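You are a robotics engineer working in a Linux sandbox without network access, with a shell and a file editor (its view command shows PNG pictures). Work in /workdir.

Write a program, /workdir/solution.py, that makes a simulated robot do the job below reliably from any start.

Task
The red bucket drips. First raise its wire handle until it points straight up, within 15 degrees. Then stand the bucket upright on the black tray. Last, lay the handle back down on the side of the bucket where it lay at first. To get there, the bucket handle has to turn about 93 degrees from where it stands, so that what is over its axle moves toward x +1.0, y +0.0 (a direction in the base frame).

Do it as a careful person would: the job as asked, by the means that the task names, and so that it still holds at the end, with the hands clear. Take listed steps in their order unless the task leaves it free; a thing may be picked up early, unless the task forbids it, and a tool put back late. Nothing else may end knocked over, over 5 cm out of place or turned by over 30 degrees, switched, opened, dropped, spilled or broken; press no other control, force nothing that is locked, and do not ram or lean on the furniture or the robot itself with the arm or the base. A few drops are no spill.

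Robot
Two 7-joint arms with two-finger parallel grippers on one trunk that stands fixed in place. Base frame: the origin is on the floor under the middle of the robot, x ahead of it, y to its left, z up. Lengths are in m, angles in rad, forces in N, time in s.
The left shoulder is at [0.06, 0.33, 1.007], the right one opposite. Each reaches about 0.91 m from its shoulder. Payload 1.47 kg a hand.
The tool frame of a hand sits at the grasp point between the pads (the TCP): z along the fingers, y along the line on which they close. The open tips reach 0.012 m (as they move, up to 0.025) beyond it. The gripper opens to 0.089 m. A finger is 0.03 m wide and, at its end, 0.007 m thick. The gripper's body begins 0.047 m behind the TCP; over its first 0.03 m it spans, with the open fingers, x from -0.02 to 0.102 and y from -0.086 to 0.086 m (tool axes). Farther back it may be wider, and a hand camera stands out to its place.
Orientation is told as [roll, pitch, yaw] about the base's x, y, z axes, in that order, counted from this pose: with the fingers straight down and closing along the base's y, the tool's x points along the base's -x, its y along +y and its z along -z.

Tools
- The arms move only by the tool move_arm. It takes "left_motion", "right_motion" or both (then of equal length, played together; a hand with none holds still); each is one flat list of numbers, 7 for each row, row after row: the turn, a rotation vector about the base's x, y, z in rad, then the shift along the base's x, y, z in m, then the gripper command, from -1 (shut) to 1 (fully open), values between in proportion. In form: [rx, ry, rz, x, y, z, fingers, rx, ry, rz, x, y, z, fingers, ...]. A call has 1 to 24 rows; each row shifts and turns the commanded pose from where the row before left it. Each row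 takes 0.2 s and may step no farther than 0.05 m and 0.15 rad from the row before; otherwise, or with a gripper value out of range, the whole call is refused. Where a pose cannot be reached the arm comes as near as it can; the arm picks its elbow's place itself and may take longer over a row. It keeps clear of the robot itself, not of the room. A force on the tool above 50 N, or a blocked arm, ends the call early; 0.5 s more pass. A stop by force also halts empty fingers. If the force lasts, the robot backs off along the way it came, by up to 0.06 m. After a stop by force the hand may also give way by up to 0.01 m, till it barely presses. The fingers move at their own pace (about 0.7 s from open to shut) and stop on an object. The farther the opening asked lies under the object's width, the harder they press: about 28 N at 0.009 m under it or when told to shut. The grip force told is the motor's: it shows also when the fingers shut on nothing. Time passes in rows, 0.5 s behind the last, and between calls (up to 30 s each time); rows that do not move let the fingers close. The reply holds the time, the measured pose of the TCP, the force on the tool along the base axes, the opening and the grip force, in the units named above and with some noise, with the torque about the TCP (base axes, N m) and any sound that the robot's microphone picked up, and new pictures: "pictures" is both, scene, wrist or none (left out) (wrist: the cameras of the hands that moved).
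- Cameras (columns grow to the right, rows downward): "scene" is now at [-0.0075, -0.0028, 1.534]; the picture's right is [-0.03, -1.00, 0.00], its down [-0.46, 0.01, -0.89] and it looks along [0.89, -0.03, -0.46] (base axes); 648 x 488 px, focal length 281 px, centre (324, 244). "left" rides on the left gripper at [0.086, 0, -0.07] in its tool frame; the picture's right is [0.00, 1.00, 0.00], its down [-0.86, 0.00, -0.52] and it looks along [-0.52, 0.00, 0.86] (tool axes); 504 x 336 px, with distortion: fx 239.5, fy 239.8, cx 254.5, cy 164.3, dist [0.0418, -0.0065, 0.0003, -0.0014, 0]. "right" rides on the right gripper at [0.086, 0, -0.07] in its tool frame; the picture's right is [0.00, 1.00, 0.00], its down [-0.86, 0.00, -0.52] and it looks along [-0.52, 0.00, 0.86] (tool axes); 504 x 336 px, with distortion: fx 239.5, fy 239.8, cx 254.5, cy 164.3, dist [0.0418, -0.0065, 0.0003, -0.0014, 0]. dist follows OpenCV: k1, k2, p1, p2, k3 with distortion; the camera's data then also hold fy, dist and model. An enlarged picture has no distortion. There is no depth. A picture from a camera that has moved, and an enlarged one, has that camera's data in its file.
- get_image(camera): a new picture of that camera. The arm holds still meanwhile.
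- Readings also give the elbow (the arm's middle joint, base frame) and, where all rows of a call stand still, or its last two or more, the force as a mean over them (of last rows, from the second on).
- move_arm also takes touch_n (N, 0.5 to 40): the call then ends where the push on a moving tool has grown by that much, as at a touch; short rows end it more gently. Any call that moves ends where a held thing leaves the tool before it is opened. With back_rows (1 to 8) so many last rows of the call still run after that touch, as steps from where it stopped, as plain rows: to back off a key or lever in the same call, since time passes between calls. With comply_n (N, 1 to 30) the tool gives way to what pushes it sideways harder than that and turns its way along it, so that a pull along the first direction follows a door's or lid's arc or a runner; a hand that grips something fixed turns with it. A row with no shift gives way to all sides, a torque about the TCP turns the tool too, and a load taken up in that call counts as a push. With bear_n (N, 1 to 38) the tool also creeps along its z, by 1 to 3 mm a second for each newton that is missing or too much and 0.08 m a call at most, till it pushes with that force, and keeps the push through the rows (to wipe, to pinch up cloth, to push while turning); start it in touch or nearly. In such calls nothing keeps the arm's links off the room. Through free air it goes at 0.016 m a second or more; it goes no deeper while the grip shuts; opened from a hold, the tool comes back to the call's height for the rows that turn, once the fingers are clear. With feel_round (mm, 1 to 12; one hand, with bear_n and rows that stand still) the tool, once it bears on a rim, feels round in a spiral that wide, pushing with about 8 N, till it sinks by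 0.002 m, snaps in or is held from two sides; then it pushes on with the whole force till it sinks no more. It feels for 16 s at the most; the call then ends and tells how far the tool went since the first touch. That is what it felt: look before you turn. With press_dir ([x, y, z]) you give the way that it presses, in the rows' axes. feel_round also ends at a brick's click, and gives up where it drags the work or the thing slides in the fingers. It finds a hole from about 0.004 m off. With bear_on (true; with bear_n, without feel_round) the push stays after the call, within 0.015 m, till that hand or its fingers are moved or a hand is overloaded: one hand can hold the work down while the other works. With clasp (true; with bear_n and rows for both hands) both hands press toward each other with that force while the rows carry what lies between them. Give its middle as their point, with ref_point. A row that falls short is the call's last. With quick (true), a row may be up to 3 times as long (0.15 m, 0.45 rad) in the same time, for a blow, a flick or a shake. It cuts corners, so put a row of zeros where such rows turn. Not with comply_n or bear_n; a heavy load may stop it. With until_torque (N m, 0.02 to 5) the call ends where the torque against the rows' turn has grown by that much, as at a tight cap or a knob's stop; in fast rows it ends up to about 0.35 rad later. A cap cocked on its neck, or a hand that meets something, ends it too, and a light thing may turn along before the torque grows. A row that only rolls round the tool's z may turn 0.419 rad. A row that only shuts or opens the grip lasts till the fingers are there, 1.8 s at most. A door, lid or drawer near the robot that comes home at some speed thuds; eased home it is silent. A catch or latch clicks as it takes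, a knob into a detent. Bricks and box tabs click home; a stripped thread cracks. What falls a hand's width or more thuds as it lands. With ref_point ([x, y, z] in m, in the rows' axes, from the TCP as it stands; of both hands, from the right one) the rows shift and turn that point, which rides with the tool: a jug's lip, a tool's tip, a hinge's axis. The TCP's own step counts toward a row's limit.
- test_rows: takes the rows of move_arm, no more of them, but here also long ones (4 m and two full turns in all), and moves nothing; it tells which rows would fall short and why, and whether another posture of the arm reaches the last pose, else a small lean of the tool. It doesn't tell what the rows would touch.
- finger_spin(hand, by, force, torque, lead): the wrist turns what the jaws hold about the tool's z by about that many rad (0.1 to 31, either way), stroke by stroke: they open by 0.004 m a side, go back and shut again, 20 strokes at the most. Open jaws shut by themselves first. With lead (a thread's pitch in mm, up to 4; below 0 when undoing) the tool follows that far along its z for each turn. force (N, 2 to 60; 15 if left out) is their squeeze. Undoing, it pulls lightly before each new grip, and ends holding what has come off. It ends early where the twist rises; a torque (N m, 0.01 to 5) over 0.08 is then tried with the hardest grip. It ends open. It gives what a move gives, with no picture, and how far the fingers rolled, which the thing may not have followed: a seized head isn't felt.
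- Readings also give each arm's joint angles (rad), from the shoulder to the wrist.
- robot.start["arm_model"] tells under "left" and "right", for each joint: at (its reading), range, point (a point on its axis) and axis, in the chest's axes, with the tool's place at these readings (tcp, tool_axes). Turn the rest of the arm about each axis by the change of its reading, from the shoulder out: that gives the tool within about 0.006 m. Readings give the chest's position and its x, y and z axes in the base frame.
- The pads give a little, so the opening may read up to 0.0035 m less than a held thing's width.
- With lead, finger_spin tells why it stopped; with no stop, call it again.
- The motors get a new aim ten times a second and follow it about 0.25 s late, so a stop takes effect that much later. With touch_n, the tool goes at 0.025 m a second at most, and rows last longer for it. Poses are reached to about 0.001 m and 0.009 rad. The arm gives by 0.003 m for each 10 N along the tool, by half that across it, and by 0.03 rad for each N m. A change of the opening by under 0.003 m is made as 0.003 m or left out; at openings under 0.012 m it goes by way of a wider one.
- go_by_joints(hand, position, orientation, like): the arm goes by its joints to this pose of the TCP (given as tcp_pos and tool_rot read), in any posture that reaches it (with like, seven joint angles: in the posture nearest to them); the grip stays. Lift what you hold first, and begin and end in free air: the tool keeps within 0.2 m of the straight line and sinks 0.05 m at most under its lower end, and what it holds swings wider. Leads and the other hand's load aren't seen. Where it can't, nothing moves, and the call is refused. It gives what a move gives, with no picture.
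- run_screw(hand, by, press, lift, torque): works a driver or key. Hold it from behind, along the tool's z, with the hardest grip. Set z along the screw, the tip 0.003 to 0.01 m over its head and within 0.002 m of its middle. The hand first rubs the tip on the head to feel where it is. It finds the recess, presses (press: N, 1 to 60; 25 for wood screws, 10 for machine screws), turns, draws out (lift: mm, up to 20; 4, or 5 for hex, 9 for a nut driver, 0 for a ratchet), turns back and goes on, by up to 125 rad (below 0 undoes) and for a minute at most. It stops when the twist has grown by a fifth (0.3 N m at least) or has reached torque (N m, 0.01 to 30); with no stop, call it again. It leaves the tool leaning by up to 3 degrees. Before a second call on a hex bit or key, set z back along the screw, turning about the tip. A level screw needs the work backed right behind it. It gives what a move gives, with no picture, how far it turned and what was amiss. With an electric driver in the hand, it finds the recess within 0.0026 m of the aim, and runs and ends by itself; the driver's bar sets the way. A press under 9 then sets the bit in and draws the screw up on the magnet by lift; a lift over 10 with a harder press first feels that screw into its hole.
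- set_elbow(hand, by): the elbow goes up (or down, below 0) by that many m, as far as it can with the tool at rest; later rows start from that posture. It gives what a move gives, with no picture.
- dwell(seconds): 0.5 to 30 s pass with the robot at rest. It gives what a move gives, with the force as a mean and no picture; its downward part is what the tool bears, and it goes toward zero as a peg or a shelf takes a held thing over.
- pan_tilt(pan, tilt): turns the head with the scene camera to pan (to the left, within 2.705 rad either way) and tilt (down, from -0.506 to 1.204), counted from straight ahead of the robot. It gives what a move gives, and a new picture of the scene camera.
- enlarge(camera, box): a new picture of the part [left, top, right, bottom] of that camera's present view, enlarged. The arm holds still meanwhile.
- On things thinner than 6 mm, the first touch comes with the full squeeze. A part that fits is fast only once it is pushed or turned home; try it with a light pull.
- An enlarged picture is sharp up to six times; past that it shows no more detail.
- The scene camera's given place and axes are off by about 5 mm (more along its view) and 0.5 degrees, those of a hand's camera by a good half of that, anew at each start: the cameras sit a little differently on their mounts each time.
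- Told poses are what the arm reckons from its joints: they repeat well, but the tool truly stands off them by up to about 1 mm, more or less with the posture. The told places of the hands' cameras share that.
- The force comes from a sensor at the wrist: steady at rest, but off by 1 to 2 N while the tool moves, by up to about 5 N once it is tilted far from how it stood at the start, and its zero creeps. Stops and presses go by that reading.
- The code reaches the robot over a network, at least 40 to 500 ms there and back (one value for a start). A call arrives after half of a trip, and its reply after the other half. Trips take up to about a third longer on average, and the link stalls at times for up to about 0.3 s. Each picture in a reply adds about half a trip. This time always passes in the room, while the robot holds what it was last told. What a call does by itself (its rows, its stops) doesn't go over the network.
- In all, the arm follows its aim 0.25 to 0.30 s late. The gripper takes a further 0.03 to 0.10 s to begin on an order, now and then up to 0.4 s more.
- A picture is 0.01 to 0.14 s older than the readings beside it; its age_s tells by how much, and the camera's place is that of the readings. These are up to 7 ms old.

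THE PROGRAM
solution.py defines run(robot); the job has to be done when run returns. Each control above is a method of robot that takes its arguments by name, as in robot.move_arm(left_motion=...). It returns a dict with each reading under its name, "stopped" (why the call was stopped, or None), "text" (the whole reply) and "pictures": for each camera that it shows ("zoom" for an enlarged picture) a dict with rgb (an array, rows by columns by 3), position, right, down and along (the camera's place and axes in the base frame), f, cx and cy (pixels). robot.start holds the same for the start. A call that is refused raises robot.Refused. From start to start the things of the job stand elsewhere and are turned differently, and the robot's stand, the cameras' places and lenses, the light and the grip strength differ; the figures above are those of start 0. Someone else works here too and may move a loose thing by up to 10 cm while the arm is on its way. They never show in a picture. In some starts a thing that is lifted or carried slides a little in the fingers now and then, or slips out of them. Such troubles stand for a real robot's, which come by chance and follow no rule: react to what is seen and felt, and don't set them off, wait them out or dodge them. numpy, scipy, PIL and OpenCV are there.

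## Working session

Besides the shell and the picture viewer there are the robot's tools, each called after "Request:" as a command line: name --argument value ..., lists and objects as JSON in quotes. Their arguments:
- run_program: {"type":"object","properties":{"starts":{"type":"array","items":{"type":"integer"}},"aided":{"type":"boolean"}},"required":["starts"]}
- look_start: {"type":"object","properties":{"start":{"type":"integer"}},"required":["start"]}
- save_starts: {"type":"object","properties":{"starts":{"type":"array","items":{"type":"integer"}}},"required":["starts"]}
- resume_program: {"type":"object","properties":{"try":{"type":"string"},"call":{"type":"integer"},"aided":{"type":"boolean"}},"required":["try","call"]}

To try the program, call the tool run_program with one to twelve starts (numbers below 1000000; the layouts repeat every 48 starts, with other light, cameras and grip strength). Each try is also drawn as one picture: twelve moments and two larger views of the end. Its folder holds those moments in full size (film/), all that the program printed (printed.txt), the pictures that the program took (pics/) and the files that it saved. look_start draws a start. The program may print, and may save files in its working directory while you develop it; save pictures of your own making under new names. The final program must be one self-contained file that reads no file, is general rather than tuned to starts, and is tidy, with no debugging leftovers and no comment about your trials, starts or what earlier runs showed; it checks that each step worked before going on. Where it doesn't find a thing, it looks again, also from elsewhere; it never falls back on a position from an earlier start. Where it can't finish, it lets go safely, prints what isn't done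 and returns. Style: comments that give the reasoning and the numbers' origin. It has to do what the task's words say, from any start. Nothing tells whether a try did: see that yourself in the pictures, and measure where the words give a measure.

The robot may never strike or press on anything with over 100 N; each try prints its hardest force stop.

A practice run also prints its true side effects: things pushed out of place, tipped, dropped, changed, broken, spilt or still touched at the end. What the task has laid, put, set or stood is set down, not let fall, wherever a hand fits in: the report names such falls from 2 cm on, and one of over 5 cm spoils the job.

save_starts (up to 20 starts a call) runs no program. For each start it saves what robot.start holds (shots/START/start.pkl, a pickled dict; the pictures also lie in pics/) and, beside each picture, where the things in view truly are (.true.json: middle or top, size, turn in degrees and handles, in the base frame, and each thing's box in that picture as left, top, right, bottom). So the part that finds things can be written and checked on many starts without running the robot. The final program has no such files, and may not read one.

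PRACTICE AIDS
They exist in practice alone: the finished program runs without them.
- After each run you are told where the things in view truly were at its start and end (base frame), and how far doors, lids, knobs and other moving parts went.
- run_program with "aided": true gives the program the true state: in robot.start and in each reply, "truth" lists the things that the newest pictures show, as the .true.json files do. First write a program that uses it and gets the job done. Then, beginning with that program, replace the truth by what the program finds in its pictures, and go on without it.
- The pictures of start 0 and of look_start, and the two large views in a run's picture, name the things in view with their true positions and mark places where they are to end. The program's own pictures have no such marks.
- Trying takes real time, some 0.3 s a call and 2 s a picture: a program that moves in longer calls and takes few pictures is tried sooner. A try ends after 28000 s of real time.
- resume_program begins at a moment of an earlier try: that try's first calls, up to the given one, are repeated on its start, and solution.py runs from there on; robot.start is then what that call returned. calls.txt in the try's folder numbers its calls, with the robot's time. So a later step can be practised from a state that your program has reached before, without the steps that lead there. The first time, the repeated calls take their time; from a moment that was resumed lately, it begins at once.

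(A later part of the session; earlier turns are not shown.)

Request:
run_program --starts '[36,20,10]' --aided true

```text
start 36: the program ran to its end; ended at 318 s after 235 calls; force stops 0; side effects: mop bucket/bail is still touched; picture: runs/016_start36/film.png
truly, at the start (base frame, m): bucket handle middle [0.554, -0.199, 1.186], turned to 93.0 degrees (shut 93.0, open -93.0); bucket middle [0.687, -0.204, 1.08], turned -92.0 degrees; serving tray middle [0.709, 0.115, 0.955], turned -90.0 degrees; igniter button middle [0.545, -0.362, 0.887], slid to -0.0 (shut 0.0, open 0.004); flowered tea towel loop middle [0.551, 0.47, 0.868], turned -90.0 degrees
truly, at the end (base frame, m): bucket handle middle [0.32, 0.391, 1.344], turned to 1.0 degrees (shut 93.0, open -93.0); bucket middle [0.343, 0.429, 1.102], turned -120.0 degrees; serving tray middle [0.709, 0.115, 0.955], turned -90.0 degrees
truly, parts that move: bucket handle turns from 93 (shut) to -93 (open) degrees: 93 at the start, -5.6 to 93 on the way, 1 at the end; igniter button slides from 0 (shut) to 4 (open) mm: -0 at the start, -0 to -0 on the way, -0 at the end; right counter drawer slides from 0 (shut) to 328 (open) mm: 0 at the start, 0 to 0 on the way, 0 at the end; fifth wall cupboard door turns from 0 (shut) to 100 (open) degrees: 0 at the start, 0 to 0 on the way, 0 at the end; salt box lid turns from 0 (shut) to 85 (open) degrees: -0 at the start, -0 to -0 on the way, -0 at the end; counter bin lid turns from 0 (shut) to 80 (open) degrees: -0 at the start, -0 to -0 on the way, -0 at the end; fourth wall cupboard door turns from 0 (shut) to 100 (open) degrees: 0 at the start, 0 to 0 on the way, 0 at the end
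The handle is at 93 degrees; the bucket leans by 0 and is off the tray.
The handle is at 4 degrees; the bucket leans by 0 and is off the tray.
Setback: the black tray is not in sight.
Setback: no upright red bucket is in sight.
Setback: no upright red bucket is in sight.
Setback: no upright red bucket is in sight.
Setback: no upright red bucket is in sight.
Setback: no upright red bucket is in sight.
Setback: no upright red bucket is in sight.
Setback: no upright red bucket is in sight.
Setback: no upright red bucket is in sight.
Setback: no upright red bucket is in sight.
Setback: no upright red bucket is in sight.
Not done: stand the bucket on the tray, lay the handle down.

start 20: the program ran to its end; ended at 130 s after 87 calls; force stops 0; side effects: none; picture: runs/016_start20/film.png
truly, at the start (base frame, m): bucket handle middle [0.497, -0.15, 1.186], turned to 93.0 degrees (shut 93.0, open -93.0); bucket middle [0.63, -0.15, 1.08], turned -90.0 degrees; serving tray middle [0.63, 0.308, 0.955], turned -96.0 degrees; igniter button middle [0.495, -0.312, 0.887], slid to -0.0 (shut 0.0, open 0.004); flowered tea towel loop middle [0.501, 0.52, 0.868], turned -90.0 degrees; bicycle tea towel middle [0.644, -0.49, 0.961], its own corners [[0.487, -0.312, 0.869], [0.487, -0.669, 0.867], [0.853, -0.665, 0.977], [0.855, -0.309, 0.977]], 85% lying open; butter dish middle [0.675, -0.465, 0.989], turned -65.0 degrees
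truly, at the end (base frame, m): bucket handle middle [0.477, 0.342, 1.201], turned to 93.0 degrees (shut 93.0, open -93.0); bucket middle [0.609, 0.342, 1.094], turned -90.0 degrees; serving tray middle [0.63, 0.308, 0.955], turned -96.0 degrees; fourth wall cupboard door middle [0.725, 0.295, 1.592], turned to 0.0 degrees (shut 0.0, open 100.0)
truly, parts that move: bucket handle turns from 93 (shut) to -93 (open) degrees: 93 at the start, -0.8 to 93 on the way, 93 at the end; igniter button slides from 0 (shut) to 4 (open) mm: -0 at the start, -0 to -0 on the way, -0 at the end; fourth wall cupboard door turns from 0 (shut) to 100 (open) degrees: 0 at the start, 0 to 0 on the way, 0 at the end; right counter drawer slides from 0 (shut) to 328 (open) mm: 0 at the start, 0 to 0 on the way, 0 at the end; fifth wall cupboard door turns from 0 (shut) to 100 (open) degrees: 0 at the start, 0 to 0 on the way, 0 at the end; salt box lid turns from 0 (shut) to 85 (open) degrees: -0 at the start, -0 to -0 on the way, -0 at the end; counter bin lid turns from 0 (shut) to 80 (open) degrees: -0 at the start, -0 to -0 on the way, -0 at the end; spray bottle trigger turns from 0 (shut) to 20 (open) degrees: -0 at the start, -0 to -0 on the way, -0 at the end
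The handle is at 93 degrees; the bucket leans by 0 and is off the tray.
The handle is at 4 degrees; the bucket leans by 0 and is off the tray.
The handle is at -2 degrees; the bucket leans by 1 and is on the tray.
The handle is at 93 degrees; the bucket leans by 0 and is on the tray.
Done.

start 10: the program ran to its end; ended at 129 s after 106 calls; force stops 0; side effects: none; picture: runs/016_start10/film.png
truly, at the start (base frame, m): bucket handle middle [0.397, -0.15, 1.186], turned to 93.0 degrees (shut 93.0, open -93.0); bucket middle [0.53, -0.15, 1.08], turned -90.0 degrees; serving tray middle [0.522, 0.161, 0.955], turned 83.0 degrees; igniter button middle [0.395, -0.312, 0.887], slid to -0.0 (shut 0.0, open 0.004); butter dish middle [0.575, -0.465, 0.989], turned -65.0 degrees; bicycle tea towel middle [0.544, -0.49, 0.961], its own corners [[0.387, -0.312, 0.869], [0.387, -0.669, 0.867], [0.753, -0.665, 0.977], [0.755, -0.309, 0.977]], 85% lying open; counter bin lid middle [0.707, 0.295, 1.238], turned to -0.0 degrees (shut 0.0, open 80.0); flowered tea towel loop middle [0.401, 0.52, 0.868], turned -90.0 degrees; cooker lid middle [0.625, -0.496, 0.974], turned to -0.0 degrees (shut 0.0, open 91.0)
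truly, at the end (base frame, m): bucket handle middle [0.385, 0.16, 1.2], turned to 93.0 degrees (shut 93.0, open -93.0); bucket middle [0.517, 0.16, 1.094], turned -90.0 degrees; serving tray middle [0.522, 0.161, 0.955], turned 83.0 degrees; counter bin lid middle [0.707, 0.295, 1.238], turned to -0.0 degrees (shut 0.0, open 80.0)
truly, parts that move: bucket handle turns from 93 (shut) to -93 (open) degrees: 93 at the start, -0.8 to 93 on the way, 93 at the end; igniter button slides from 0 (shut) to 4 (open) mm: -0 at the start, -0 to -0 on the way, -0 at the end; counter bin lid turns from 0 (shut) to 80 (open) degrees: -0 at the start, -0 to -0 on the way, -0 at the end; cooker lid turns from 0 (shut) to 91 (open) degrees: -0 at the start, -0 to -0 on the way, -0 at the end; fourth wall cupboard door turns from 0 (shut) to 100 (open) degrees: 0 at the start, 0 to 0 on the way, 0 at the end; third wall cupboard door turns from 0 (shut) to 100 (open) degrees: 0 at the start, 0 to 0 on the way, 0 at the end; right counter drawer slides from 0 (shut) to 328 (open) mm: 0 at the start, 0 to 0 on the way, 0 at the end; fifth wall cupboard door turns from 0 (shut) to 100 (open) degrees: 0 at the start, 0 to 0 on the way, 0 at the end
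The handle is at 93 degrees; the bucket leans by 0 and is off the tray.
The handle is at 2 degrees; the bucket leans by 0 and is off the tray.
The handle is at -1 degrees; the bucket leans by 1 and is on the tray.
While letting go, the left hand fell short of its goal.
The handle is at 93 degrees; the bucket leans by 1 and is on the tray.
Done.
```

```bash
cd /workdir; head -75 runs/016_start36/trace.txt | cut -c1-250
```

```text
   fit#0  fingers [-0.7 -2.5  4.3] m [0.74, 0.69]
   fit#0  fingers [-2.9 -1.1  3.4] m [0.8, 0.78]
#1 3.4 unfold move l tcp [ 299.4  330.  1374.2] F [ 0.5  0.  -0.2] op 88.8 q [1.05, -0.21, -0.67, 0.8, -0.22, 2.49, -1.35] el [0.08, 0.36, 1.3] 
#2 7.8 unfold go_b l tcp [ 299.2  329.6 1375.2] F [-0.2  0.2  0.4] op 88.8 q [-1.45, 0.35, 2.32, 0.74, -0.48, 2.58, -1.09] el [0.11, 0.39, 1.3] 
#3 11.4 park move l tcp [ 360.2  420.6 1379. ] F [-0.7  0.5  2.9] op 88.8 q [-1.73, 1.81, 2.81, 2.3, -1.22, 1.08, -1.26] el [0.03, 0.63, 0.99] 
#4 14.7 unfold move r tcp [ 300.1 -329.6 1375.1] F [ 0.1  0.  -0.3] op 88.8 q [0.61, -0.16, -0.43, 0.8, -0.1, 2.48, -1.46] el [0.07, -0.35, 1.3] 
#5 18.9 unfold go_b r tcp [ 300.  -330.1 1375.1] F [-0.2 -0.2  0.3] op 88.8 q [-1.48, 0.34, 2.33, 0.75, -0.47, 2.57, -1.1] el [0.1, -0.39, 1.3] 
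#6 22.7 park move r tcp [ 360.5 -419.9 1379. ] F [-2.7  1.  -0.6] op 88.8 q [-1.72, 1.81, 2.81, 2.3, -1.22, 1.09, -1.27] el [0.03, -0.63, 0.99] 
   fit#9 survey/find_bucket/find_body body_shape [ 688.  -202.8 1191.9    0.    -0.     0.1    0. ] m [0.87, 0.96] err [  1.    1.2  -1.1   2.   -0.    0.1 -93. ] griperr [146.   -3.8 151.5] true swing 93.0
   fit#9 survey/find_bucket bucket_shape [ 688.  -203.1 1191.8   -2.1    0.1    0.1   93. ] m [0.99, 0.9, 0.95] err [ 1.   0.9 -1.2 -0.1  0.1  0.1  0. ] griperr [ 1.   1.1 -0.9] true swing 93.0
   fit#11 survey/find_tray tray_shape [709.5 116.8 947.5   0.1] m [0.95]
   fit#13 survey/find_dome dome_shape [ 884.9  241.  1187.4] m [0.82]
#14 31.2 raise_handle move r tcp [ 453.6 -193.5 1184. ] F [-2.1  1.4 -1.3] op 29.5 q [-1.75, 1.1, 2.59, 2.77, -2.1, 1.24, 0.15] el [0.04, -0.57, 1.18] 
   fit#15 raise_handle/look bucket_shape [ 687.1 -203.3 1192.2   -1.8   -0.1   -0.1   92.9] m [0.97, 0.82, 0.7] err [ 0.1  0.7 -0.8  0.2 -0.1 -0.1 -0.1] griperr [ 0.   0.1 -0.7] true swing 93.0
#16 33.2 raise_handle move r tcp [ 493.1 -197.3 1182.5] F [-2.3  1.7 -1.3] op 29.5 q [-1.73, 1.02, 2.46, 2.69, -2.23, 1.16, 0.19] el [0.06, -0.56, 1.19] 
   fit#17 raise_handle/look bucket_shape [ 686.6 -201.5 1191.3   -1.2   -0.2    0.1   92.8] m [0.99, 0.62, 0.6] err [-0.4  2.5 -1.7  0.8 -0.2  0.1 -0.2] griperr [-0.5  0.5 -1. ] true swing 93.0
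#18 39.0 raise_handle move r tcp [ 552.5 -198.1 1254.2] F [-2.   1.  -1.7] op 30.0 q [-1.51, 0.86, 2.4, 2.13, -1.56, 1.16, -0.37] el [0.11, -0.52, 1.23] 
   fit#19 raise_handle/look bucket_shape [ 689.7 -203.7 1191.4   -1.8    0.1    0.1   67.3] m [0.92, 0.81, 0.61] err [ 0.7  0.3 -1.6  0.2  0.1  0.1  0.1] griperr [ 0.7 -0.1 -1.5] true swing 67.2
#20 43.2 raise_handle move r tcp [ 684.  -203.3 1341.2] F [-2.1  1.1 -1.5] op 30.0 q [-1.04, 0.63, 1.92, 1.49, -1.45, 1.05, -0.65] el [0.18, -0.44, 1.25] 
#21 44.6 withdraw move r tcp [ 684.  -203.2 1341.2] F [-2.   1.5 -1.1] op 49.6 q [-1.04, 0.63, 1.92, 1.49, -1.45, 1.05, -0.65] el [0.18, -0.44, 1.25] 
#22 46.7 withdraw move r tcp [ 620.  -201.3 1371.4] F [-1.8  0.8 -1.1] op 49.6 q [-1.25, 0.63, 2.19, 1.59, -1.4, 1.16, -0.65] el [0.15, -0.46, 1.26] 
#23 50.1 withdraw/park move r tcp [ 361.3 -420.2 1378.2] F [-2.7  1.3 -0.6] op 49.6 q [-1.82, 1.78, 2.75, 2.31, -1.16, 1.0, -1.3] el [0.01, -0.62, 0.99] 
   fit#26 survey/find_bucket/find_body body_shape [ 690.2 -202.3 1192.     0.    -0.2    0.2    0. ] m [0.87, 0.96] err [ 1.2  1.7 -1.   2.  -0.2  0.2 -3.5] griperr [10.6  1.8 -0.7] true swing 3.5
   fit#26 survey/find_bucket bucket_shape [ 690.  -203.  1192.    -3.3    0.     0.2    3.9] m [0.97, 0.89, 0.95] err [ 1.   1.  -1.  -1.3  0.   0.2  0.4] griperr [ 0.5  1.2 -1.1] true swing 3.5
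   fit#28 survey/find_tray tray_shape [709.5 116.8 947.6   0.1] m [0.95]
#29 60.3 carry move l tcp [ 617.5 -150.2 1331.3] F [-0.6  0.4  2.3] op 50.0 q [-0.28, 0.9, 1.65, 1.4, -2.33, 0.54, -0.27] el [0.29, 0.34, 1.19] 
   fit#30 carry/look bucket_shape [ 688.6 -204.3 1194.2   -2.7   -0.2    0.1    4. ] m [0.6, 0.97, 0.0] err [-0.4 -0.3  1.2 -0.7 -0.2  0.1  0.5] griperr [-1.2  0.4  1.1] true swing 3.5
#31 63.3 carry move l tcp [ 674.1 -197.  1339. ] F [-0.5  0.4  1.9] op 50.0 q [0.12, 1.04, 1.53, 0.9, -2.24, 0.46, -0.57] el [0.31, 0.25, 1.15] 
#32 65.5 carry move l tcp [ 674.5 -198.  1338.3] F [-0.7  0.4  2.1] op 20.0 q [0.12, 1.04, 1.53, 0.89, -2.24, 0.46, -0.57] el [0.31, 0.25, 1.15] 
#33 68.2 carry move l tcp [ 674.3 -197.6 1361.2] F [-0.2  0.8 -1.6] op 20.0 q [0.18, 1.04, 1.54, 0.8, -2.15, 0.47, -0.69] el [0.3, 0.23, 1.15] 
   fit#34 carry/look bucket_shape [ 688.2 -207.2 1218.6   -2.9    0.2    0.2    3.6] m [0.74, 0.97, 0.0] err [ 0.2 -2.2  1.6 -0.9  0.2  0.2  0.5] griperr [-0.5 -2.4  1.6] true swing 3.1
#35 73.3 carry move l tcp [ 644.    95.9 1361.8] F [-0.8  1.4 -1.8] op 20.0 q [-1.01, 0.94, 1.87, 1.67, -1.91, 0.2, -0.62] el [0.22, 0.5, 1.19] 
   fit#36 carry/look bucket_shape [ 658.3   85.2 1218.8   -2.9    0.3    0.2    3.7] m [0.75, 0.84, 0.0] err [ 0.3 -2.8  1.8 -0.9  0.3  0.2  0.7] griperr [-1.1 -3.3  1.7] true swing 3.0 foot [-51. -27.] tilt 0
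   fit#39 carry/way_to_tray/find_body body_shape [ 656.1   89.  1217.1   -0.    -0.1    0.     0. ] m [0.72, 0.95] err [-1.9  1.   0.1  2.  -0.1  0.  -3. ] griperr [5.8 1.  0.3] true swing 3.0 foot [-51. -27.] tilt 0
   fit#41 carry/way_to_tray/find_tray tray_shape [606.6 571.5 949.1  86.4] m [0.31]
   fit#44 carry/way_to_tray/find_body body_shape [ 655.6   89.7 1216.3    0.    -0.2    0.3    0. ] m [0.75, 0.96] err [-2.4  1.7 -0.7  2.  -0.2  0.3 -3. ] griperr [ 5.9  1.8 -0.6] true swing 3.0 foot [-51. -27.] tilt 0
   fit#46 carry/way_to_tray/find_tray tray_shape [ 819.  -233.5  948.3   90.2] m [0.27]
   fit#49 carry/way_to_tray/find_body body_shape [ 654.1   87.3 1217.5   -0.     0.1   -0.6    0. ] m [0.87, 0.95] err [-3.9 -0.7  0.5  2.   0.1 -0.6 -2.9] griperr [ 2.  -1.3  0.7] true swing 2.9 foot [-51. -27.] tilt 0
   fit#51 carry/way_to_tray/find_tray tray_shape [ 818.8 -233.8  949.5   90.1] m [0.3]
#52 88.3 withdraw/set_down dwel l tcp [ 644.    95.6 1361.5] F [-0.5  0.7 -2.1] op 20.0 q [-1.01, 0.93, 1.87, 1.67, -1.91, 0.2, -0.62] el [0.22, 0.5, 1.19] 
#53 89.5 withdraw/set_down move l tcp [ 644.5   95.7 1356.3] F [-0.4  0.7 -1.5] op 20.0 q [-1.01, 0.94, 1.87, 1.68, -1.94, 0.2, -0.6] el [0.22, 0.5, 1.19] 
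#54 91.0 withdraw/set_down dwel l tcp [ 644.4   95.6 1356.6] F [-0.5  0.8 -1.8] op 20.0 q [-1.01, 0.94, 1.87, 1.68, -1.94, 0.2, -0.6] el [0.22, 0.5, 1.19] 
#55 92.0 withdraw/set_down move l tcp [ 644.4   95.8 1355.5] F [-0.3  0.4 -1.9] op 20.0 q [-1.01, 0.94, 1.87, 1.68, -1.94, 0.2, -0.59] el [0.22, 0.5, 1.19] 
#56 93.5 withdraw/set_down dwel l tcp [ 644.3   95.7 1355.6] F [-0.3  0.8 -1.8] op 20.0 q [-1.01, 0.94, 1.87, 1.68, -1.94, 0.2, -0.59] el [0.22, 0.5, 1.19] 
#57 94.5 withdraw/set_down move l tcp [ 644.7   95.7 1353.4] F [-0.5  0.9 -1.9] op 20.0 q [-1.01, 0.95, 1.87, 1.68, -1.95, 0.2, -0.59] el [0.22, 0.5, 1.19] 
#58 96.0 withdraw/set_down dwel l tcp [ 644.7   95.8 1353.5] F [-0.5  0.9 -1.5] op 20.0 q [-1.01, 0.95, 1.87, 1.68, -1.95, 0.2, -0.59] el [0.22, 0.5, 1.19] 
#59 97.0 withdraw/set_down move l tcp [ 644.6   96.  1352.6] F [-0.4  0.8 -1.9] op 20.0 q [-1.01, 0.95, 1.87, 1.69, -1.96, 0.2, -0.58] el [0.22, 0.5, 1.19] 
#60 98.5 withdraw/set_down dwel l tcp [ 644.6   96.  1352.7] F [-0.6  0.7 -1.8] op 20.0 q [-1.01, 0.95, 1.87, 1.69, -1.96, 0.2, -0.58] el [0.22, 0.5, 1.19] 
#61 99.5 withdraw/set_down move l tcp [ 643.7   95.9 1351.6] F [-0.2  0.6  0.4] op 20.0 q [-1.01, 0.96, 1.87, 1.69, -1.97, 0.2, -0.58] el [0.22, 0.5, 1.19] 
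#62 101.0 withdraw/set_down dwel l tcp [ 644.2   95.4 1351.3] F [-0.2  0.1  1.4] op 20.0 q [-1.01, 0.96, 1.87, 1.69, -1.97, 0.2, -0.57] el [0.22, 0.5, 1.19] 
#63 102.5 withdraw move l tcp [ 644.    95.8 1350.7] F [-0.9  1.2  1.8] op 50.0 q [-1.01, 0.96, 1.87, 1.69, -1.98, 0.2, -0.57] el [0.22, 0.5, 1.19] 
#64 104.5 withdraw move l tcp [ 588.8  138.6 1346. ] F [0.  0.8 1.5] op 50.4 q [-1.3, 0.98, 2.03, 1.92, -1.95, 0.18, -0.54] el [0.17, 0.54, 1.19] 
#65 107.4 withdraw/park move l tcp [ 358.2  422.2 1379.8] F [-0.4  0.7 -2.1] op 51.2 q [-2.02, 1.7, 2.66, 2.33, -0.97, 0.82, -1.4] el [-0.05, 0.61, 1.02] 
   fit#68 survey/find_bucket/find_body body_shape [ 395.7  500.  1203.4    0.    -0.2    0.4    0. ] m [0.06, 0.08] err [ 65.7 102.  -12.6  36.    3.3   9.5   3.2] griperr [ 83.2  98.3 -11.6] true swing -3.2
   fit#71 survey/find_bucket/find_body body_shape [ 703.6  581.8 1203.6    0.    -0.4   -0.3    0. ] m [0.0, 0.04] err [380.6 149.8 -10.4  33.  -14.1   1.2  -0.9] griperr [385.6 184.1  -6.4] true swing 0.9
   fit#74 survey/find_bucket/find_body body_shape [ 400.7  448.6 1195.5    0.     0.     0.1    0. ] m [0.0, 0.0] err [ 76.7  18.6 -18.5  32.  -12.7   2.2  -0.9] griperr [ 84.1  49.2 -15. ] true swing 0.9
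#75 119.0 survey move l tcp [ 329.8  202.9 1420.4] F [ 0.2  0.3 -2.3] op 50.8 q [-1.58, 1.17, 2.78, 1.89, -0.5, 1.2, -1.54] el [0.08, 0.58, 1.17] 
   fit#77 survey/find_bucket/find_body body_shape [ 591.5 -154.5 1202.3   -0.     0.3   -0.3    0. ] m [0.08, 0.18] err [ 299.5 -372.5  -63.7   65.    -5.9    3.8   -3.7] griperr [ 313.  -366.2  -62.8] true swing 3.7
#78 122.4 survey/park move l tcp [ 359.4  422.  1380.7] F [-0.2  0.2 -1.6] op 51.2 q [-2.02, 1.69, 2.66, 2.33, -0.97, 0.82, -1.4] el [-0.05, 0.61, 1.02] 
#79 125.6 survey move r tcp [ 331.4 -201.3 1417.8] F [-2.1  0.6  0.7] op 49.6 q [-1.41, 1.22, 2.8, 1.86, -0.66, 1.29, -1.45] el [0.12, -0.58, 1.15] 
   fit#81 survey/find_bucket/find_body body_shape [ 466.7  -23.9 1208.2   -0.    -0.1   -0.4    0. ] m [0.1, 0.2] err [ 140.7 -430.9   -6.8   29.    -5.2    1.1   -0.9] griperr [ 145.5 -418.8   -6.2] true swing 0.9
#82 129.0 survey/park move r tcp [ 361.3 -419.9 1377.4] F [-2.6  1.7 -0.7] op 49.6 q [-1.88, 1.76, 2.72, 2.32, -1.1, 0.94, -1.33] el [-0.01, -0.62, 1.0] 
   fit#85 survey/find_bucket/find_body body_shape [ 365.8  440.3 1211.8    0.     2.9    2.8    0. ] m [0.25, 0.18] err [31.8 20.3 -1.2 27.  -7.3  7.9 -0.9] griperr [53.7 37.6  1.3] true swing 0.9
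   fit#88 survey/find_bucket/find_body body_shape [ 348.7  436.  1210.7    0.     0.     0.3    0. ] m [0.46, 0.1] err [21.7 28.  -3.3 28.  -5.1  2.8 -0.9] griperr [30.8 39.8 -2.5] true swing 0.9
   fit#91 survey/find_bucket/find_body body_shape [ 518.7 -159.1 1205.4    0.    -0.1    0.1    0. ] m [0.03, 0.21] err [ 191.7 -567.1   -8.6   28.    -5.2    2.2   -0.8] griperr [ 199.  -554.9   -8. ] true swing 0.8
#92 140.4 survey move l tcp [ 330.6  202.6 1421. ] F [ 0.2  1.1 -2.5] op 50.8 q [-1.58, 1.16, 2.78, 1.88, -0.5, 1.2, -1.54] el [0.08, 0.58, 1.17] 
   fit#94 survey/find_bucket/find_body body_shape [ 585.7 -134.9 1212.3    0.     0.    -0.2    0. ] m [0.03, 0.18] err [ 292.7 -353.9  -53.7   66.    -4.     6.4   -0.2] griperr [ 309.1 -344.3  -52.4] true swing 0.2
#95 143.8 survey/park move l tcp [ 359.5  422.  1379.9] F [-0.1  1.  -2.2] op 51.2 q [-2.02, 1.7, 2.66, 2.34, -0.98, 0.82, -1.39] el [-0.05, 0.61, 1.02] 
#96 146.3 survey move r tcp [ 330.9 -201.2 1418.6] F [-2.1 -0.2  0.5] op 49.6 q [-1.46, 1.2, 2.79, 1.87, -0.61, 1.26, -1.48] el [0.1, -0.58, 1.16] 
   fit#98 survey/find_bucket/find_body body_shape [ 468.5  -20.2 1209.5   -0.     0.    -0.     0. ] m [0.08, 0.21] err [ 129.5 -441.2   -3.5   26.   -11.1    7.6   -0.7] griperr [ 150.  -414.1    0.5] true swing 0.7
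#99 149.7 survey/park move r tcp [ 361.6 -419.6 1378.2] F [-2.5  1.6 -0.6] op 49.6 q [-1.88, 1.75, 2.72, 2.31, -1.1, 0.94, -1.33] el [-0.01, -0.62, 1.0] 
   fit#102 survey/find_bucket/find_body body_shape [ 370.1  444.4 1204.3    0.     0.6    2.2    0. ] m [0.23, 0.11] err [46.1 38.4 -9.7 27.  -4.5  3.7 -0.7] griperr [57.1 48.9 -9.2] true swing 0.7
   fit#105 survey/find_bucket/find_body body_shape [ 361.5  435.6 1217.4    0.     3.8    2.1    0. ] m [0.59, 0.31] err [28.5 20.6  4.4 26.  -4.9  6.7 -0.7] griperr [47.  32.1  6.1] true swing 0.7
   fit#108 survey/find_bucket/find_body body_shape [ 519.3 -158.9 1204.3    0.    -0.     0.1    0. ] m [0.03, 0.2] err [ 181.3 -578.9   -8.7   25.   -10.7    6.7   -0.7] griperr [ 199.7 -552.7   -5.2] true swing 0.7
#109 161.0 survey move l tcp [ 330.5  201.7 1421.1] F [ 0.   0.3 -3.5] op 50.8 q [-1.58, 1.16, 2.78, 1.88, -0.51, 1.2, -1.54] el [0.08, 0.58, 1.17] 
```

View /workdir/runs/016_start36/film.png

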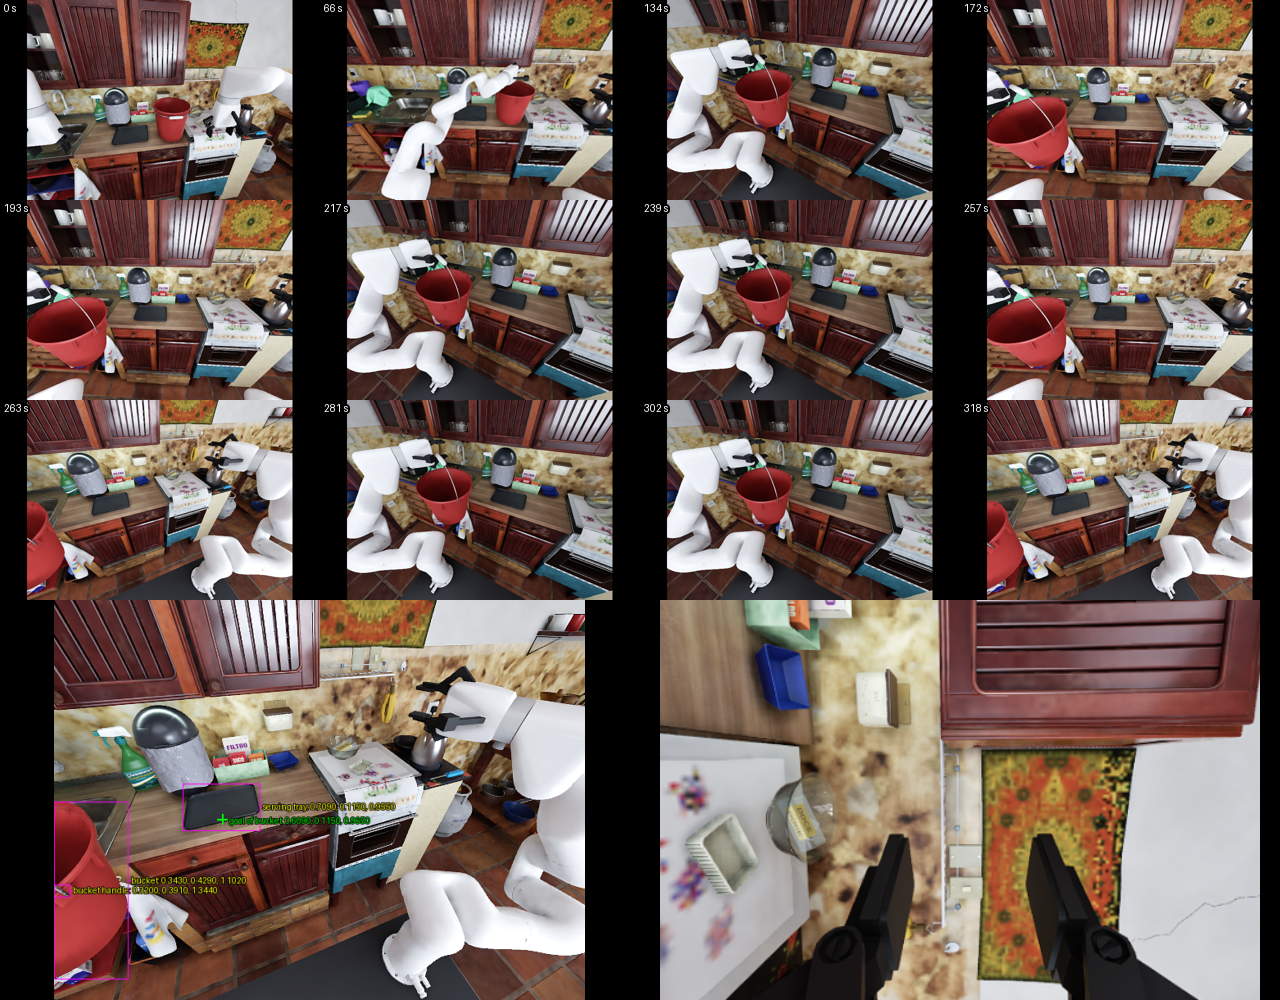

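```bash
cd /workdir && wc -l core.py wrap.py && sed -n 1,330p core.py
```

```text
  693 core.py
   47 wrap.py
  740 total
"""Raise the red bucket's handle, stand the bucket on the black tray, lay the handle down again.

Seeing: things are found by laying their known outlines over the pictures and moving them till
they sit on the colour edges. The head camera gives the overview, the hand cameras the last
millimetres.

Moving: a wall cupboard hangs just behind the raised handle, so the hands come in level, with one
finger above the handle's grip and one below. To swing the handle, the grip rests loosely on the
lower finger: the bucket is light, and a pinch would drag it along with every small error.

Each step starts and ends with both hands parked and a fresh look, which checks the last step and
picks the next. So a thing that was moved, or that slipped, is simply taken up where it now is.

Units are m, rad and N, in the base frame unless said otherwise.
"""
import cv2
import numpy as np
from scipy.spatial.transform import Rotation

rad = np.radians
UP = np.array([0.0, 0.0, 1.0])

# Sizes of the things, measured. Where they stand is always taken from the pictures.
COUNTER_Z = 0.948
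TRAY_HEIGHT = 0.014
AXLE_HEIGHT = 0.245     # the handle's axle over the bucket's foot
HANDLE_RADIUS = 0.145   # from that axle to the middle of the white grip
GRIP_RADIUS = 0.0102
DOME_RADIUS = 0.102     # the lid of the bin at the back of the counter ...
DOME_Z = 1.181          # ... and the height of its middle

# The handle's swing counts from straight up toward the robot, the side where it lies at first.
LYING = rad(93)         # from the task
STANDING = rad(15)      # the task's tolerance
UPRIGHT = rad(1.5)      # the hinge's friction holds about 6 degrees; err to the side within reach
OVER_RIM = rad(66)      # here the grip is 0.04 over the rim: room for the finger under it

FULL_OPENING = 0.0888
WIDE = 0.05             # 0.015 a side to come and go round the grip
SLACK = 0.03            # 0.005 a side: the grip can slide on the pads but not get away
TIP_REACH = 0.024       # of the nearly shut fingertips beyond the TCP
CRADLE = rad(25)        # fingers tilted down so far can push the grip over the top of its arc

LIFT = TRAY_HEIGHT + 0.009  # just clear of the tray's rim, so that a slip is hardly a fall
WEIGHT = 4.3                # of the bucket


class Setback(Exception):
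    """A step cannot go on as planned; the hand withdraws and the robot looks afresh."""


def spin(x=0.0, y=0.0, z=0.0):
    """The rotation matrix of a rotation vector."""
    return cv2.Rodrigues(np.array([x, y, z], float))[0]


# ---------------------------------------------------------------------------------------------
# Shapes. A shape maps a state to convex parts, nearest first: (points, shade, spacing), where
# spacing is the distance between the marks at which the part's outline is tested.

def turned(profile, sides=48):
    """Points on a body of revolution about z, from its profile of (radius, z)."""
    angle = np.linspace(0, 2 * np.pi, sides, endpoint=False)
    return np.vstack([np.column_stack([r * np.cos(angle), r * np.sin(angle), np.full(sides, z)])
                      for r, z in profile])


# The bucket, from the middle of its axle: x toward the spout, y along the axle.
LIP = np.vstack([turned([(0.1407, 0.010), (0.1357, 0.020)]), [0.1495, 0, 0.020]])
WALL = turned([(0.1323, 0.010), (0.105, -0.243)])
GRIP = turned([(r, end * y) for r, y in ((GRIP_RADIUS, 0), (0.009, 0.041), (0.0043, 0.045))
               for end in (-1, 1)], 24)[:, [0, 2, 1]] + HANDLE_RADIUS * UP
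# The tray, from the middle of its underside: 0.2 by 0.27, the corners rounded by 0.03.
TRAY = np.vstack([turned([(0.03, TRAY_HEIGHT), (0.027, 0)], 24) + [x, y, 0]
                  for x in (-0.07, 0.07) for y in (-0.105, 0.105)])
DOME = DOME_RADIUS * turned([(np.cos(a), np.sin(a)) for a in np.linspace(0, 1.5, 9)], 32)
# The ends of the fully open fingers, in the tool frame.
FINGERS = [np.array([[x, side * y, z] for x in (-0.0145, 0.0145) for y in (0.0444, 0.0519)
                     for z in (-0.034, 0.011)]) for side in (-1, 1)]


class Bucket:
    """The bucket's pose. Its state is [x, y, z of the axle, yaw, roll, pitch, swing]."""

    def __init__(self, state):
        self.state = np.array(state, float)
        self.axle, (self.yaw, roll, pitch, self.swing) = self.state[:3], self.state[3:]
        self.axes = spin(roll, pitch) @ spin(z=self.yaw)
        self.tilt = np.hypot(roll, pitch)
        self.foot = self.beside(0, -AXLE_HEIGHT)
        # The swing at which the handle is vertical; not zero if the bucket leans.
        self.plumb = np.arctan2(-self.axes[2, 0], self.axes[2, 2])

    def beside(self, out, up):
        """The point so far out on the robot's side of the axle, and so far up."""
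        return self.axle + self.axes @ [-out, 0, up]

    def grip(self, swing=None):
        swing = self.swing if swing is None else swing
        return self.beside(HANDLE_RADIUS * np.sin(swing), HANDLE_RADIUS * np.cos(swing))

    def swung(self, swing):
        return Bucket(np.r_[self.state[:6], swing])

    def shifted(self, by):
        return Bucket(np.r_[self.axle + by, self.state[3:]])


def grip_shape(state):
    bucket = Bucket(state)
    return [(bucket.axle + GRIP @ (bucket.axes @ spin(y=-bucket.swing)).T, 'white', 0.003)]


def body_shape(state):
    bucket = Bucket(state)
    return [(bucket.axle + part @ bucket.axes.T, 'red', 0.01) for part in (LIP, WALL)]


def bucket_shape(state):
    return grip_shape(state) + body_shape(state)


def tray_shape(state):
    """The state is [x, y, z, yaw]; at yaw 0 a long side faces the robot."""
    return [(state[:3] + TRAY @ spin(z=state[3]).T, 'black', 0.007)]


def dome_shape(state):
    return [(state + DOME, 'black', 0.01)]


# ---------------------------------------------------------------------------------------------
# Seeing

class View:
    """A picture, freed of distortion, as maps from 0 to 1 of how much a pixel has each shade."""

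    def __init__(self, picture, offset=(0, 0, 0)):
        self.axes = np.array([picture[name] for name in ('right', 'down', 'along')])
        self.position = picture['position'] + np.array(offset) @ self.axes
        self.focal = np.array([picture['f'], picture.get('fy', picture['f'])])
        self.centre = np.array([picture['cx'], picture['cy']])
        rgb = np.asarray(picture['rgb'])
        self.size = rgb.shape[1::-1]
        if picture.get('dist') is not None:
            lens = np.diag([*self.focal, 1.0])
            lens[:2, 2] = self.centre
            maps = cv2.initUndistortRectifyMap(lens, np.array(picture['dist'], float), None, lens,
                                               self.size, cv2.CV_32FC1)
            rgb = cv2.remap(rgb, *maps, cv2.INTER_LINEAR, borderMode=cv2.BORDER_REPLICATE)
        colour = cv2.GaussianBlur(rgb.astype(np.float32), (0, 0), 0.7)
        r, g, b = colour.transpose(2, 0, 1)
        most, least = colour.max(2), colour.min(2)
        # Ramps, not thresholds: only where a map drops counts, so the light may differ.
        shades = {
            'red': [1.5 * (r - np.maximum(g, b)) / (r + 10)],
            'white': [least / 120, 1 - 2.5 * (most - least) / (most + 10)],  # bright and grey
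            'black': [1.3 - r / 130, 1 + 3 * (b - r) / (b + r + 10)],  # dark and not brown
            'finger': [1.5 - most / 60],
        }
        self.shades = {name: np.clip(ramps, 0, 1).prod(0) for name, ramps in shades.items()}

    def depth(self, points):
        return (points - self.position) @ self.axes[2]

    def scale(self, points):
        """Pixels to the metre at these points."""
        return self.focal[0] / np.maximum(self.depth(points), 0.01)

    def project(self, points):
        local = (points - self.position) @ self.axes.T
        return self.centre + self.focal * local[..., :2] / np.maximum(local[..., 2:], 0.01)

    def shade(self, name, pixels):
        """The map's values at a 2D array of pixels; NaN where hidden or out of the picture."""
        pixels = pixels.astype(np.float32)
        return cv2.remap(self.shades[name], pixels[..., 0], pixels[..., 1], cv2.INTER_LINEAR,
                         borderValue=np.nan)

    def hide(self, parts):
        """Blank out what stands in front, so that its edges aren't taken for another thing's."""
        mask = np.zeros(self.size[::-1], np.uint8)
        for points, _, _ in parts:
            cv2.fillConvexPoly(mask, cv2.convexHull(self.project(points).round().astype(np.int32)), 1)
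        for shade in self.shades.values():
            shade[mask > 0] = np.nan


class Outline:
    """Evenly spaced marks round a convex part as the view sees it, with their outward normals."""

    def __init__(self, view, points, spacing):
        pixels = view.project(points)
        corners = cv2.convexHull(pixels.astype(np.float32), returnPoints=False)[:, 0]
        following = np.roll(corners, -1)
        sides = pixels[following] - pixels[corners]
        self.corners = pixels[corners]
        self.outward = sides[:, ::-1] * [1, -1] / np.linalg.norm(sides, axis=1)[:, None]
        run = np.r_[0, np.linalg.norm(points[following] - points[corners], axis=1).cumsum()]
        at = np.interp(np.arange(0, run[-1] - 1e-6, spacing), run, np.arange(len(run)))
        side = at.astype(int)
        self.ends = np.column_stack([corners[side], following[side]])
        self.share, self.normals = (at - side)[:, None], self.outward[side]

    def marks(self, points):
        """The marks on the part, whose points may have moved a little since."""
        return points[self.ends[:, 0]] * (1 - self.share) + points[self.ends[:, 1]] * self.share

    def keep(self, which):
        self.ends, self.share, self.normals = self.ends[which], self.share[which], self.normals[which]

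    def covers(self, pixels):
        """Which pixels lie inside, or within the two pixels that an edge is blurred by."""
        return (pixels @ self.outward.T - (self.corners * self.outward).sum(1)).max(1) < 2


def outlines(view, parts):
    """The parts' outlines, less the marks behind a nearer part or against one of like shade."""
    lines = [Outline(view, points, spacing) for points, _, spacing in parts]
    for k, (points, shade, _) in enumerate(parts):
        for j, other in enumerate(lines):
            if j < k or (j > k and parts[j][1] == shade):
                lines[k].keep(~other.covers(view.project(lines[k].marks(points))))
    return lines


def search(view, shape, guesses, spread, step):
    """The state whose outline has the most shade inside and the least outside, among the guesses
    and their level shifts by up to spread."""
    ticks = np.arange(-spread, spread + step / 2, step)
    shifts = np.array([(x, y, 0) for x in ticks for y in ticks])
    scores = np.zeros((len(guesses), len(shifts)))
    for guess, score in zip(guesses, scores):
        parts = shape(guess)
        for line, (points, shade, _) in zip(outlines(view, parts), parts):
            marks = line.marks(points)
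            if len(marks):
                pixels = view.project(marks + shifts[:, None])
                across = step * view.scale(marks)[:, None] * line.normals
                score += np.nansum(view.shade(shade, pixels - across) - view.shade(shade, pixels + across), 1)
    guess, shift = np.unravel_index(scores.argmax(), scores.shape)
    return np.r_[guesses[guess][:3] + shifts[shift], guesses[guess][3:]]


def edges(view, marks, normals, shade, reach):
    """Look along each mark's normal for the place where the shade drops most, the nearer the
    better. Gives its offset in pixels, the drop, the pixels searched and if the mark is in view."""
    if not len(marks):
        return np.zeros((4, 0))
    steps = np.linspace(-1, 1, 41)
    span = np.maximum(reach * view.scale(marks), 5)
    offsets = span[:, None] * steps
    profile = view.shade(shade, view.project(marks)[:, None] + offsets[..., None] * normals[:, None])
    kernel = np.array([[1, 2, 3, 3, 2, 1, 0, -1, -2, -3, -3, -2, -1]], np.float32) / 12
    drop = cv2.filter2D(profile, -1, kernel, borderType=cv2.BORDER_REPLICATE)
    in_view, drop = np.isfinite(drop[:, len(steps) // 2]), np.nan_to_num(drop)
    best = np.arange(len(marks)), np.argmax(drop * (1 - 0.5 * steps ** 2), axis=1)
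    return np.array([offsets[best], drop[best], span, in_view])


def fit(view, shape, guess, leeway, reaches):
    """Move the shape onto the edges, sought within ever shorter reaches. leeway tells how far off
    each number of the guess may be, so what the picture doesn't show stays as guessed.
    Gives the state and, for each part, the share of its marks in view that lie on an edge."""
    state, leeway = np.array(guess, float), np.array(leeway)
    for reach in reaches:
        parts = shape(state)
        lines = outlines(view, parts)
        seen = [edges(view, line.marks(points), line.normals, shade, reach)
                for line, (points, shade, _) in zip(lines, parts)]
        offset, drop, span, _ = np.hstack(seen)

        def along_normals(trial):
            return np.hstack([(view.project(line.marks(part[0])) * line.normals).sum(1)
                              for line, part in zip(lines, shape(trial))])

        now = along_normals(state)
        slopes = np.column_stack([along_normals(state + 1e-3 * step) - now for step in np.diag(leeway)]) / 1e-3
        change = np.zeros(len(state))
        # Least squares in which faint edges, and more and more those that disagree, count little.
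        for tolerance in (0.6, 0.4, 0.25, 0.25):
            miss = (offset - slopes @ change) / (tolerance * span)
            weight = (np.clip(drop / 0.3, 0, 1) / (1 + miss ** 2) / (0.5 * span)) ** 2
            change = np.linalg.solve(slopes.T @ (slopes * weight[:, None]) + np.eye(len(state)),
                                     slopes.T @ (weight * offset) + (guess - state) / leeway)
        state += change * leeway
    # A few marks alone prove nothing, so count at least 15.
    return state, [np.sum((abs(offset) < 0.4 * span) & (drop > 0.12) & (in_view > 0)) / max(in_view.sum(), 15)
                   for offset, drop, span, in_view in seen]


# Squares of 0.2 that cover the counter as far as the arms reach.
PATCHES = [(x, y) for x in (0.52, 0.72) for y in (-0.4, -0.2, 0, 0.2, 0.4, 0.6)]
FAR_REACHES = (0.03, 0.02, 0.015)           # for a whole picture, some 0.003 to the pixel
NEAR_REACHES = (0.015, 0.01, 0.006, 0.004)  # for an enlarged one


class Camera:
    def __init__(self, robot, name, offset=(0, 0, 0)):
        self.robot, self.name, self.offset = robot, name, offset

    def view(self):
        return View(self.robot.get_image(camera=self.name)['pictures'][self.name], self.offset)

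    def close_up(self, view, point):
        """An enlarged view of 0.27 round the point: the bucket fits in with its handle raised."""
        half = 0.27 * view.scale(point) * np.array([4 / 3, 1])
        box = np.clip(view.project(point) + [-half, half], 0, view.size).astype(int)
        if np.any(box[1] - box[0] < 40):
            raise Setback(f'the place is outside the picture of the {self.name} camera')
        return View(self.robot.enlarge(camera=self.name, box=box.ravel().tolist())['pictures']['zoom'], self.offset)

    def find_body(self):
        """The bucket without regard to its handle, and the enlarged view of it."""
        view = self.view()
        height = COUNTER_Z + AXLE_HEIGHT + LIFT / 2  # midway between standing and carried
        leeway = [0.03, 0.03, 0.015, 0.01, 0.03, 0.03, 0.01]
        state = search(view, body_shape, [np.r_[patch, height, 0, 0, 0, 0] for patch in PATCHES], 0.1, 0.01)
        state, _ = fit(view, body_shape, state, leeway, FAR_REACHES)
        view = self.close_up(view, state[:3] - 0.04 * UP)
        state, (_, wall) = fit(view, body_shape, state, leeway, NEAR_REACHES)
        if wall < 0.6:
            raise Setback('no upright red bucket is in sight')
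        return Bucket(state), view

    def find_bucket(self):
        """The bucket with its handle, which can only stay lying on either side or nearly upright.
        The body is round, so the yaw comes from the grip as well."""
        body, view = self.find_body()
        guesses = [np.r_[body.axle, rad(yaw), body.state[4:6], swing] for yaw in range(-48, 49, 4)
```

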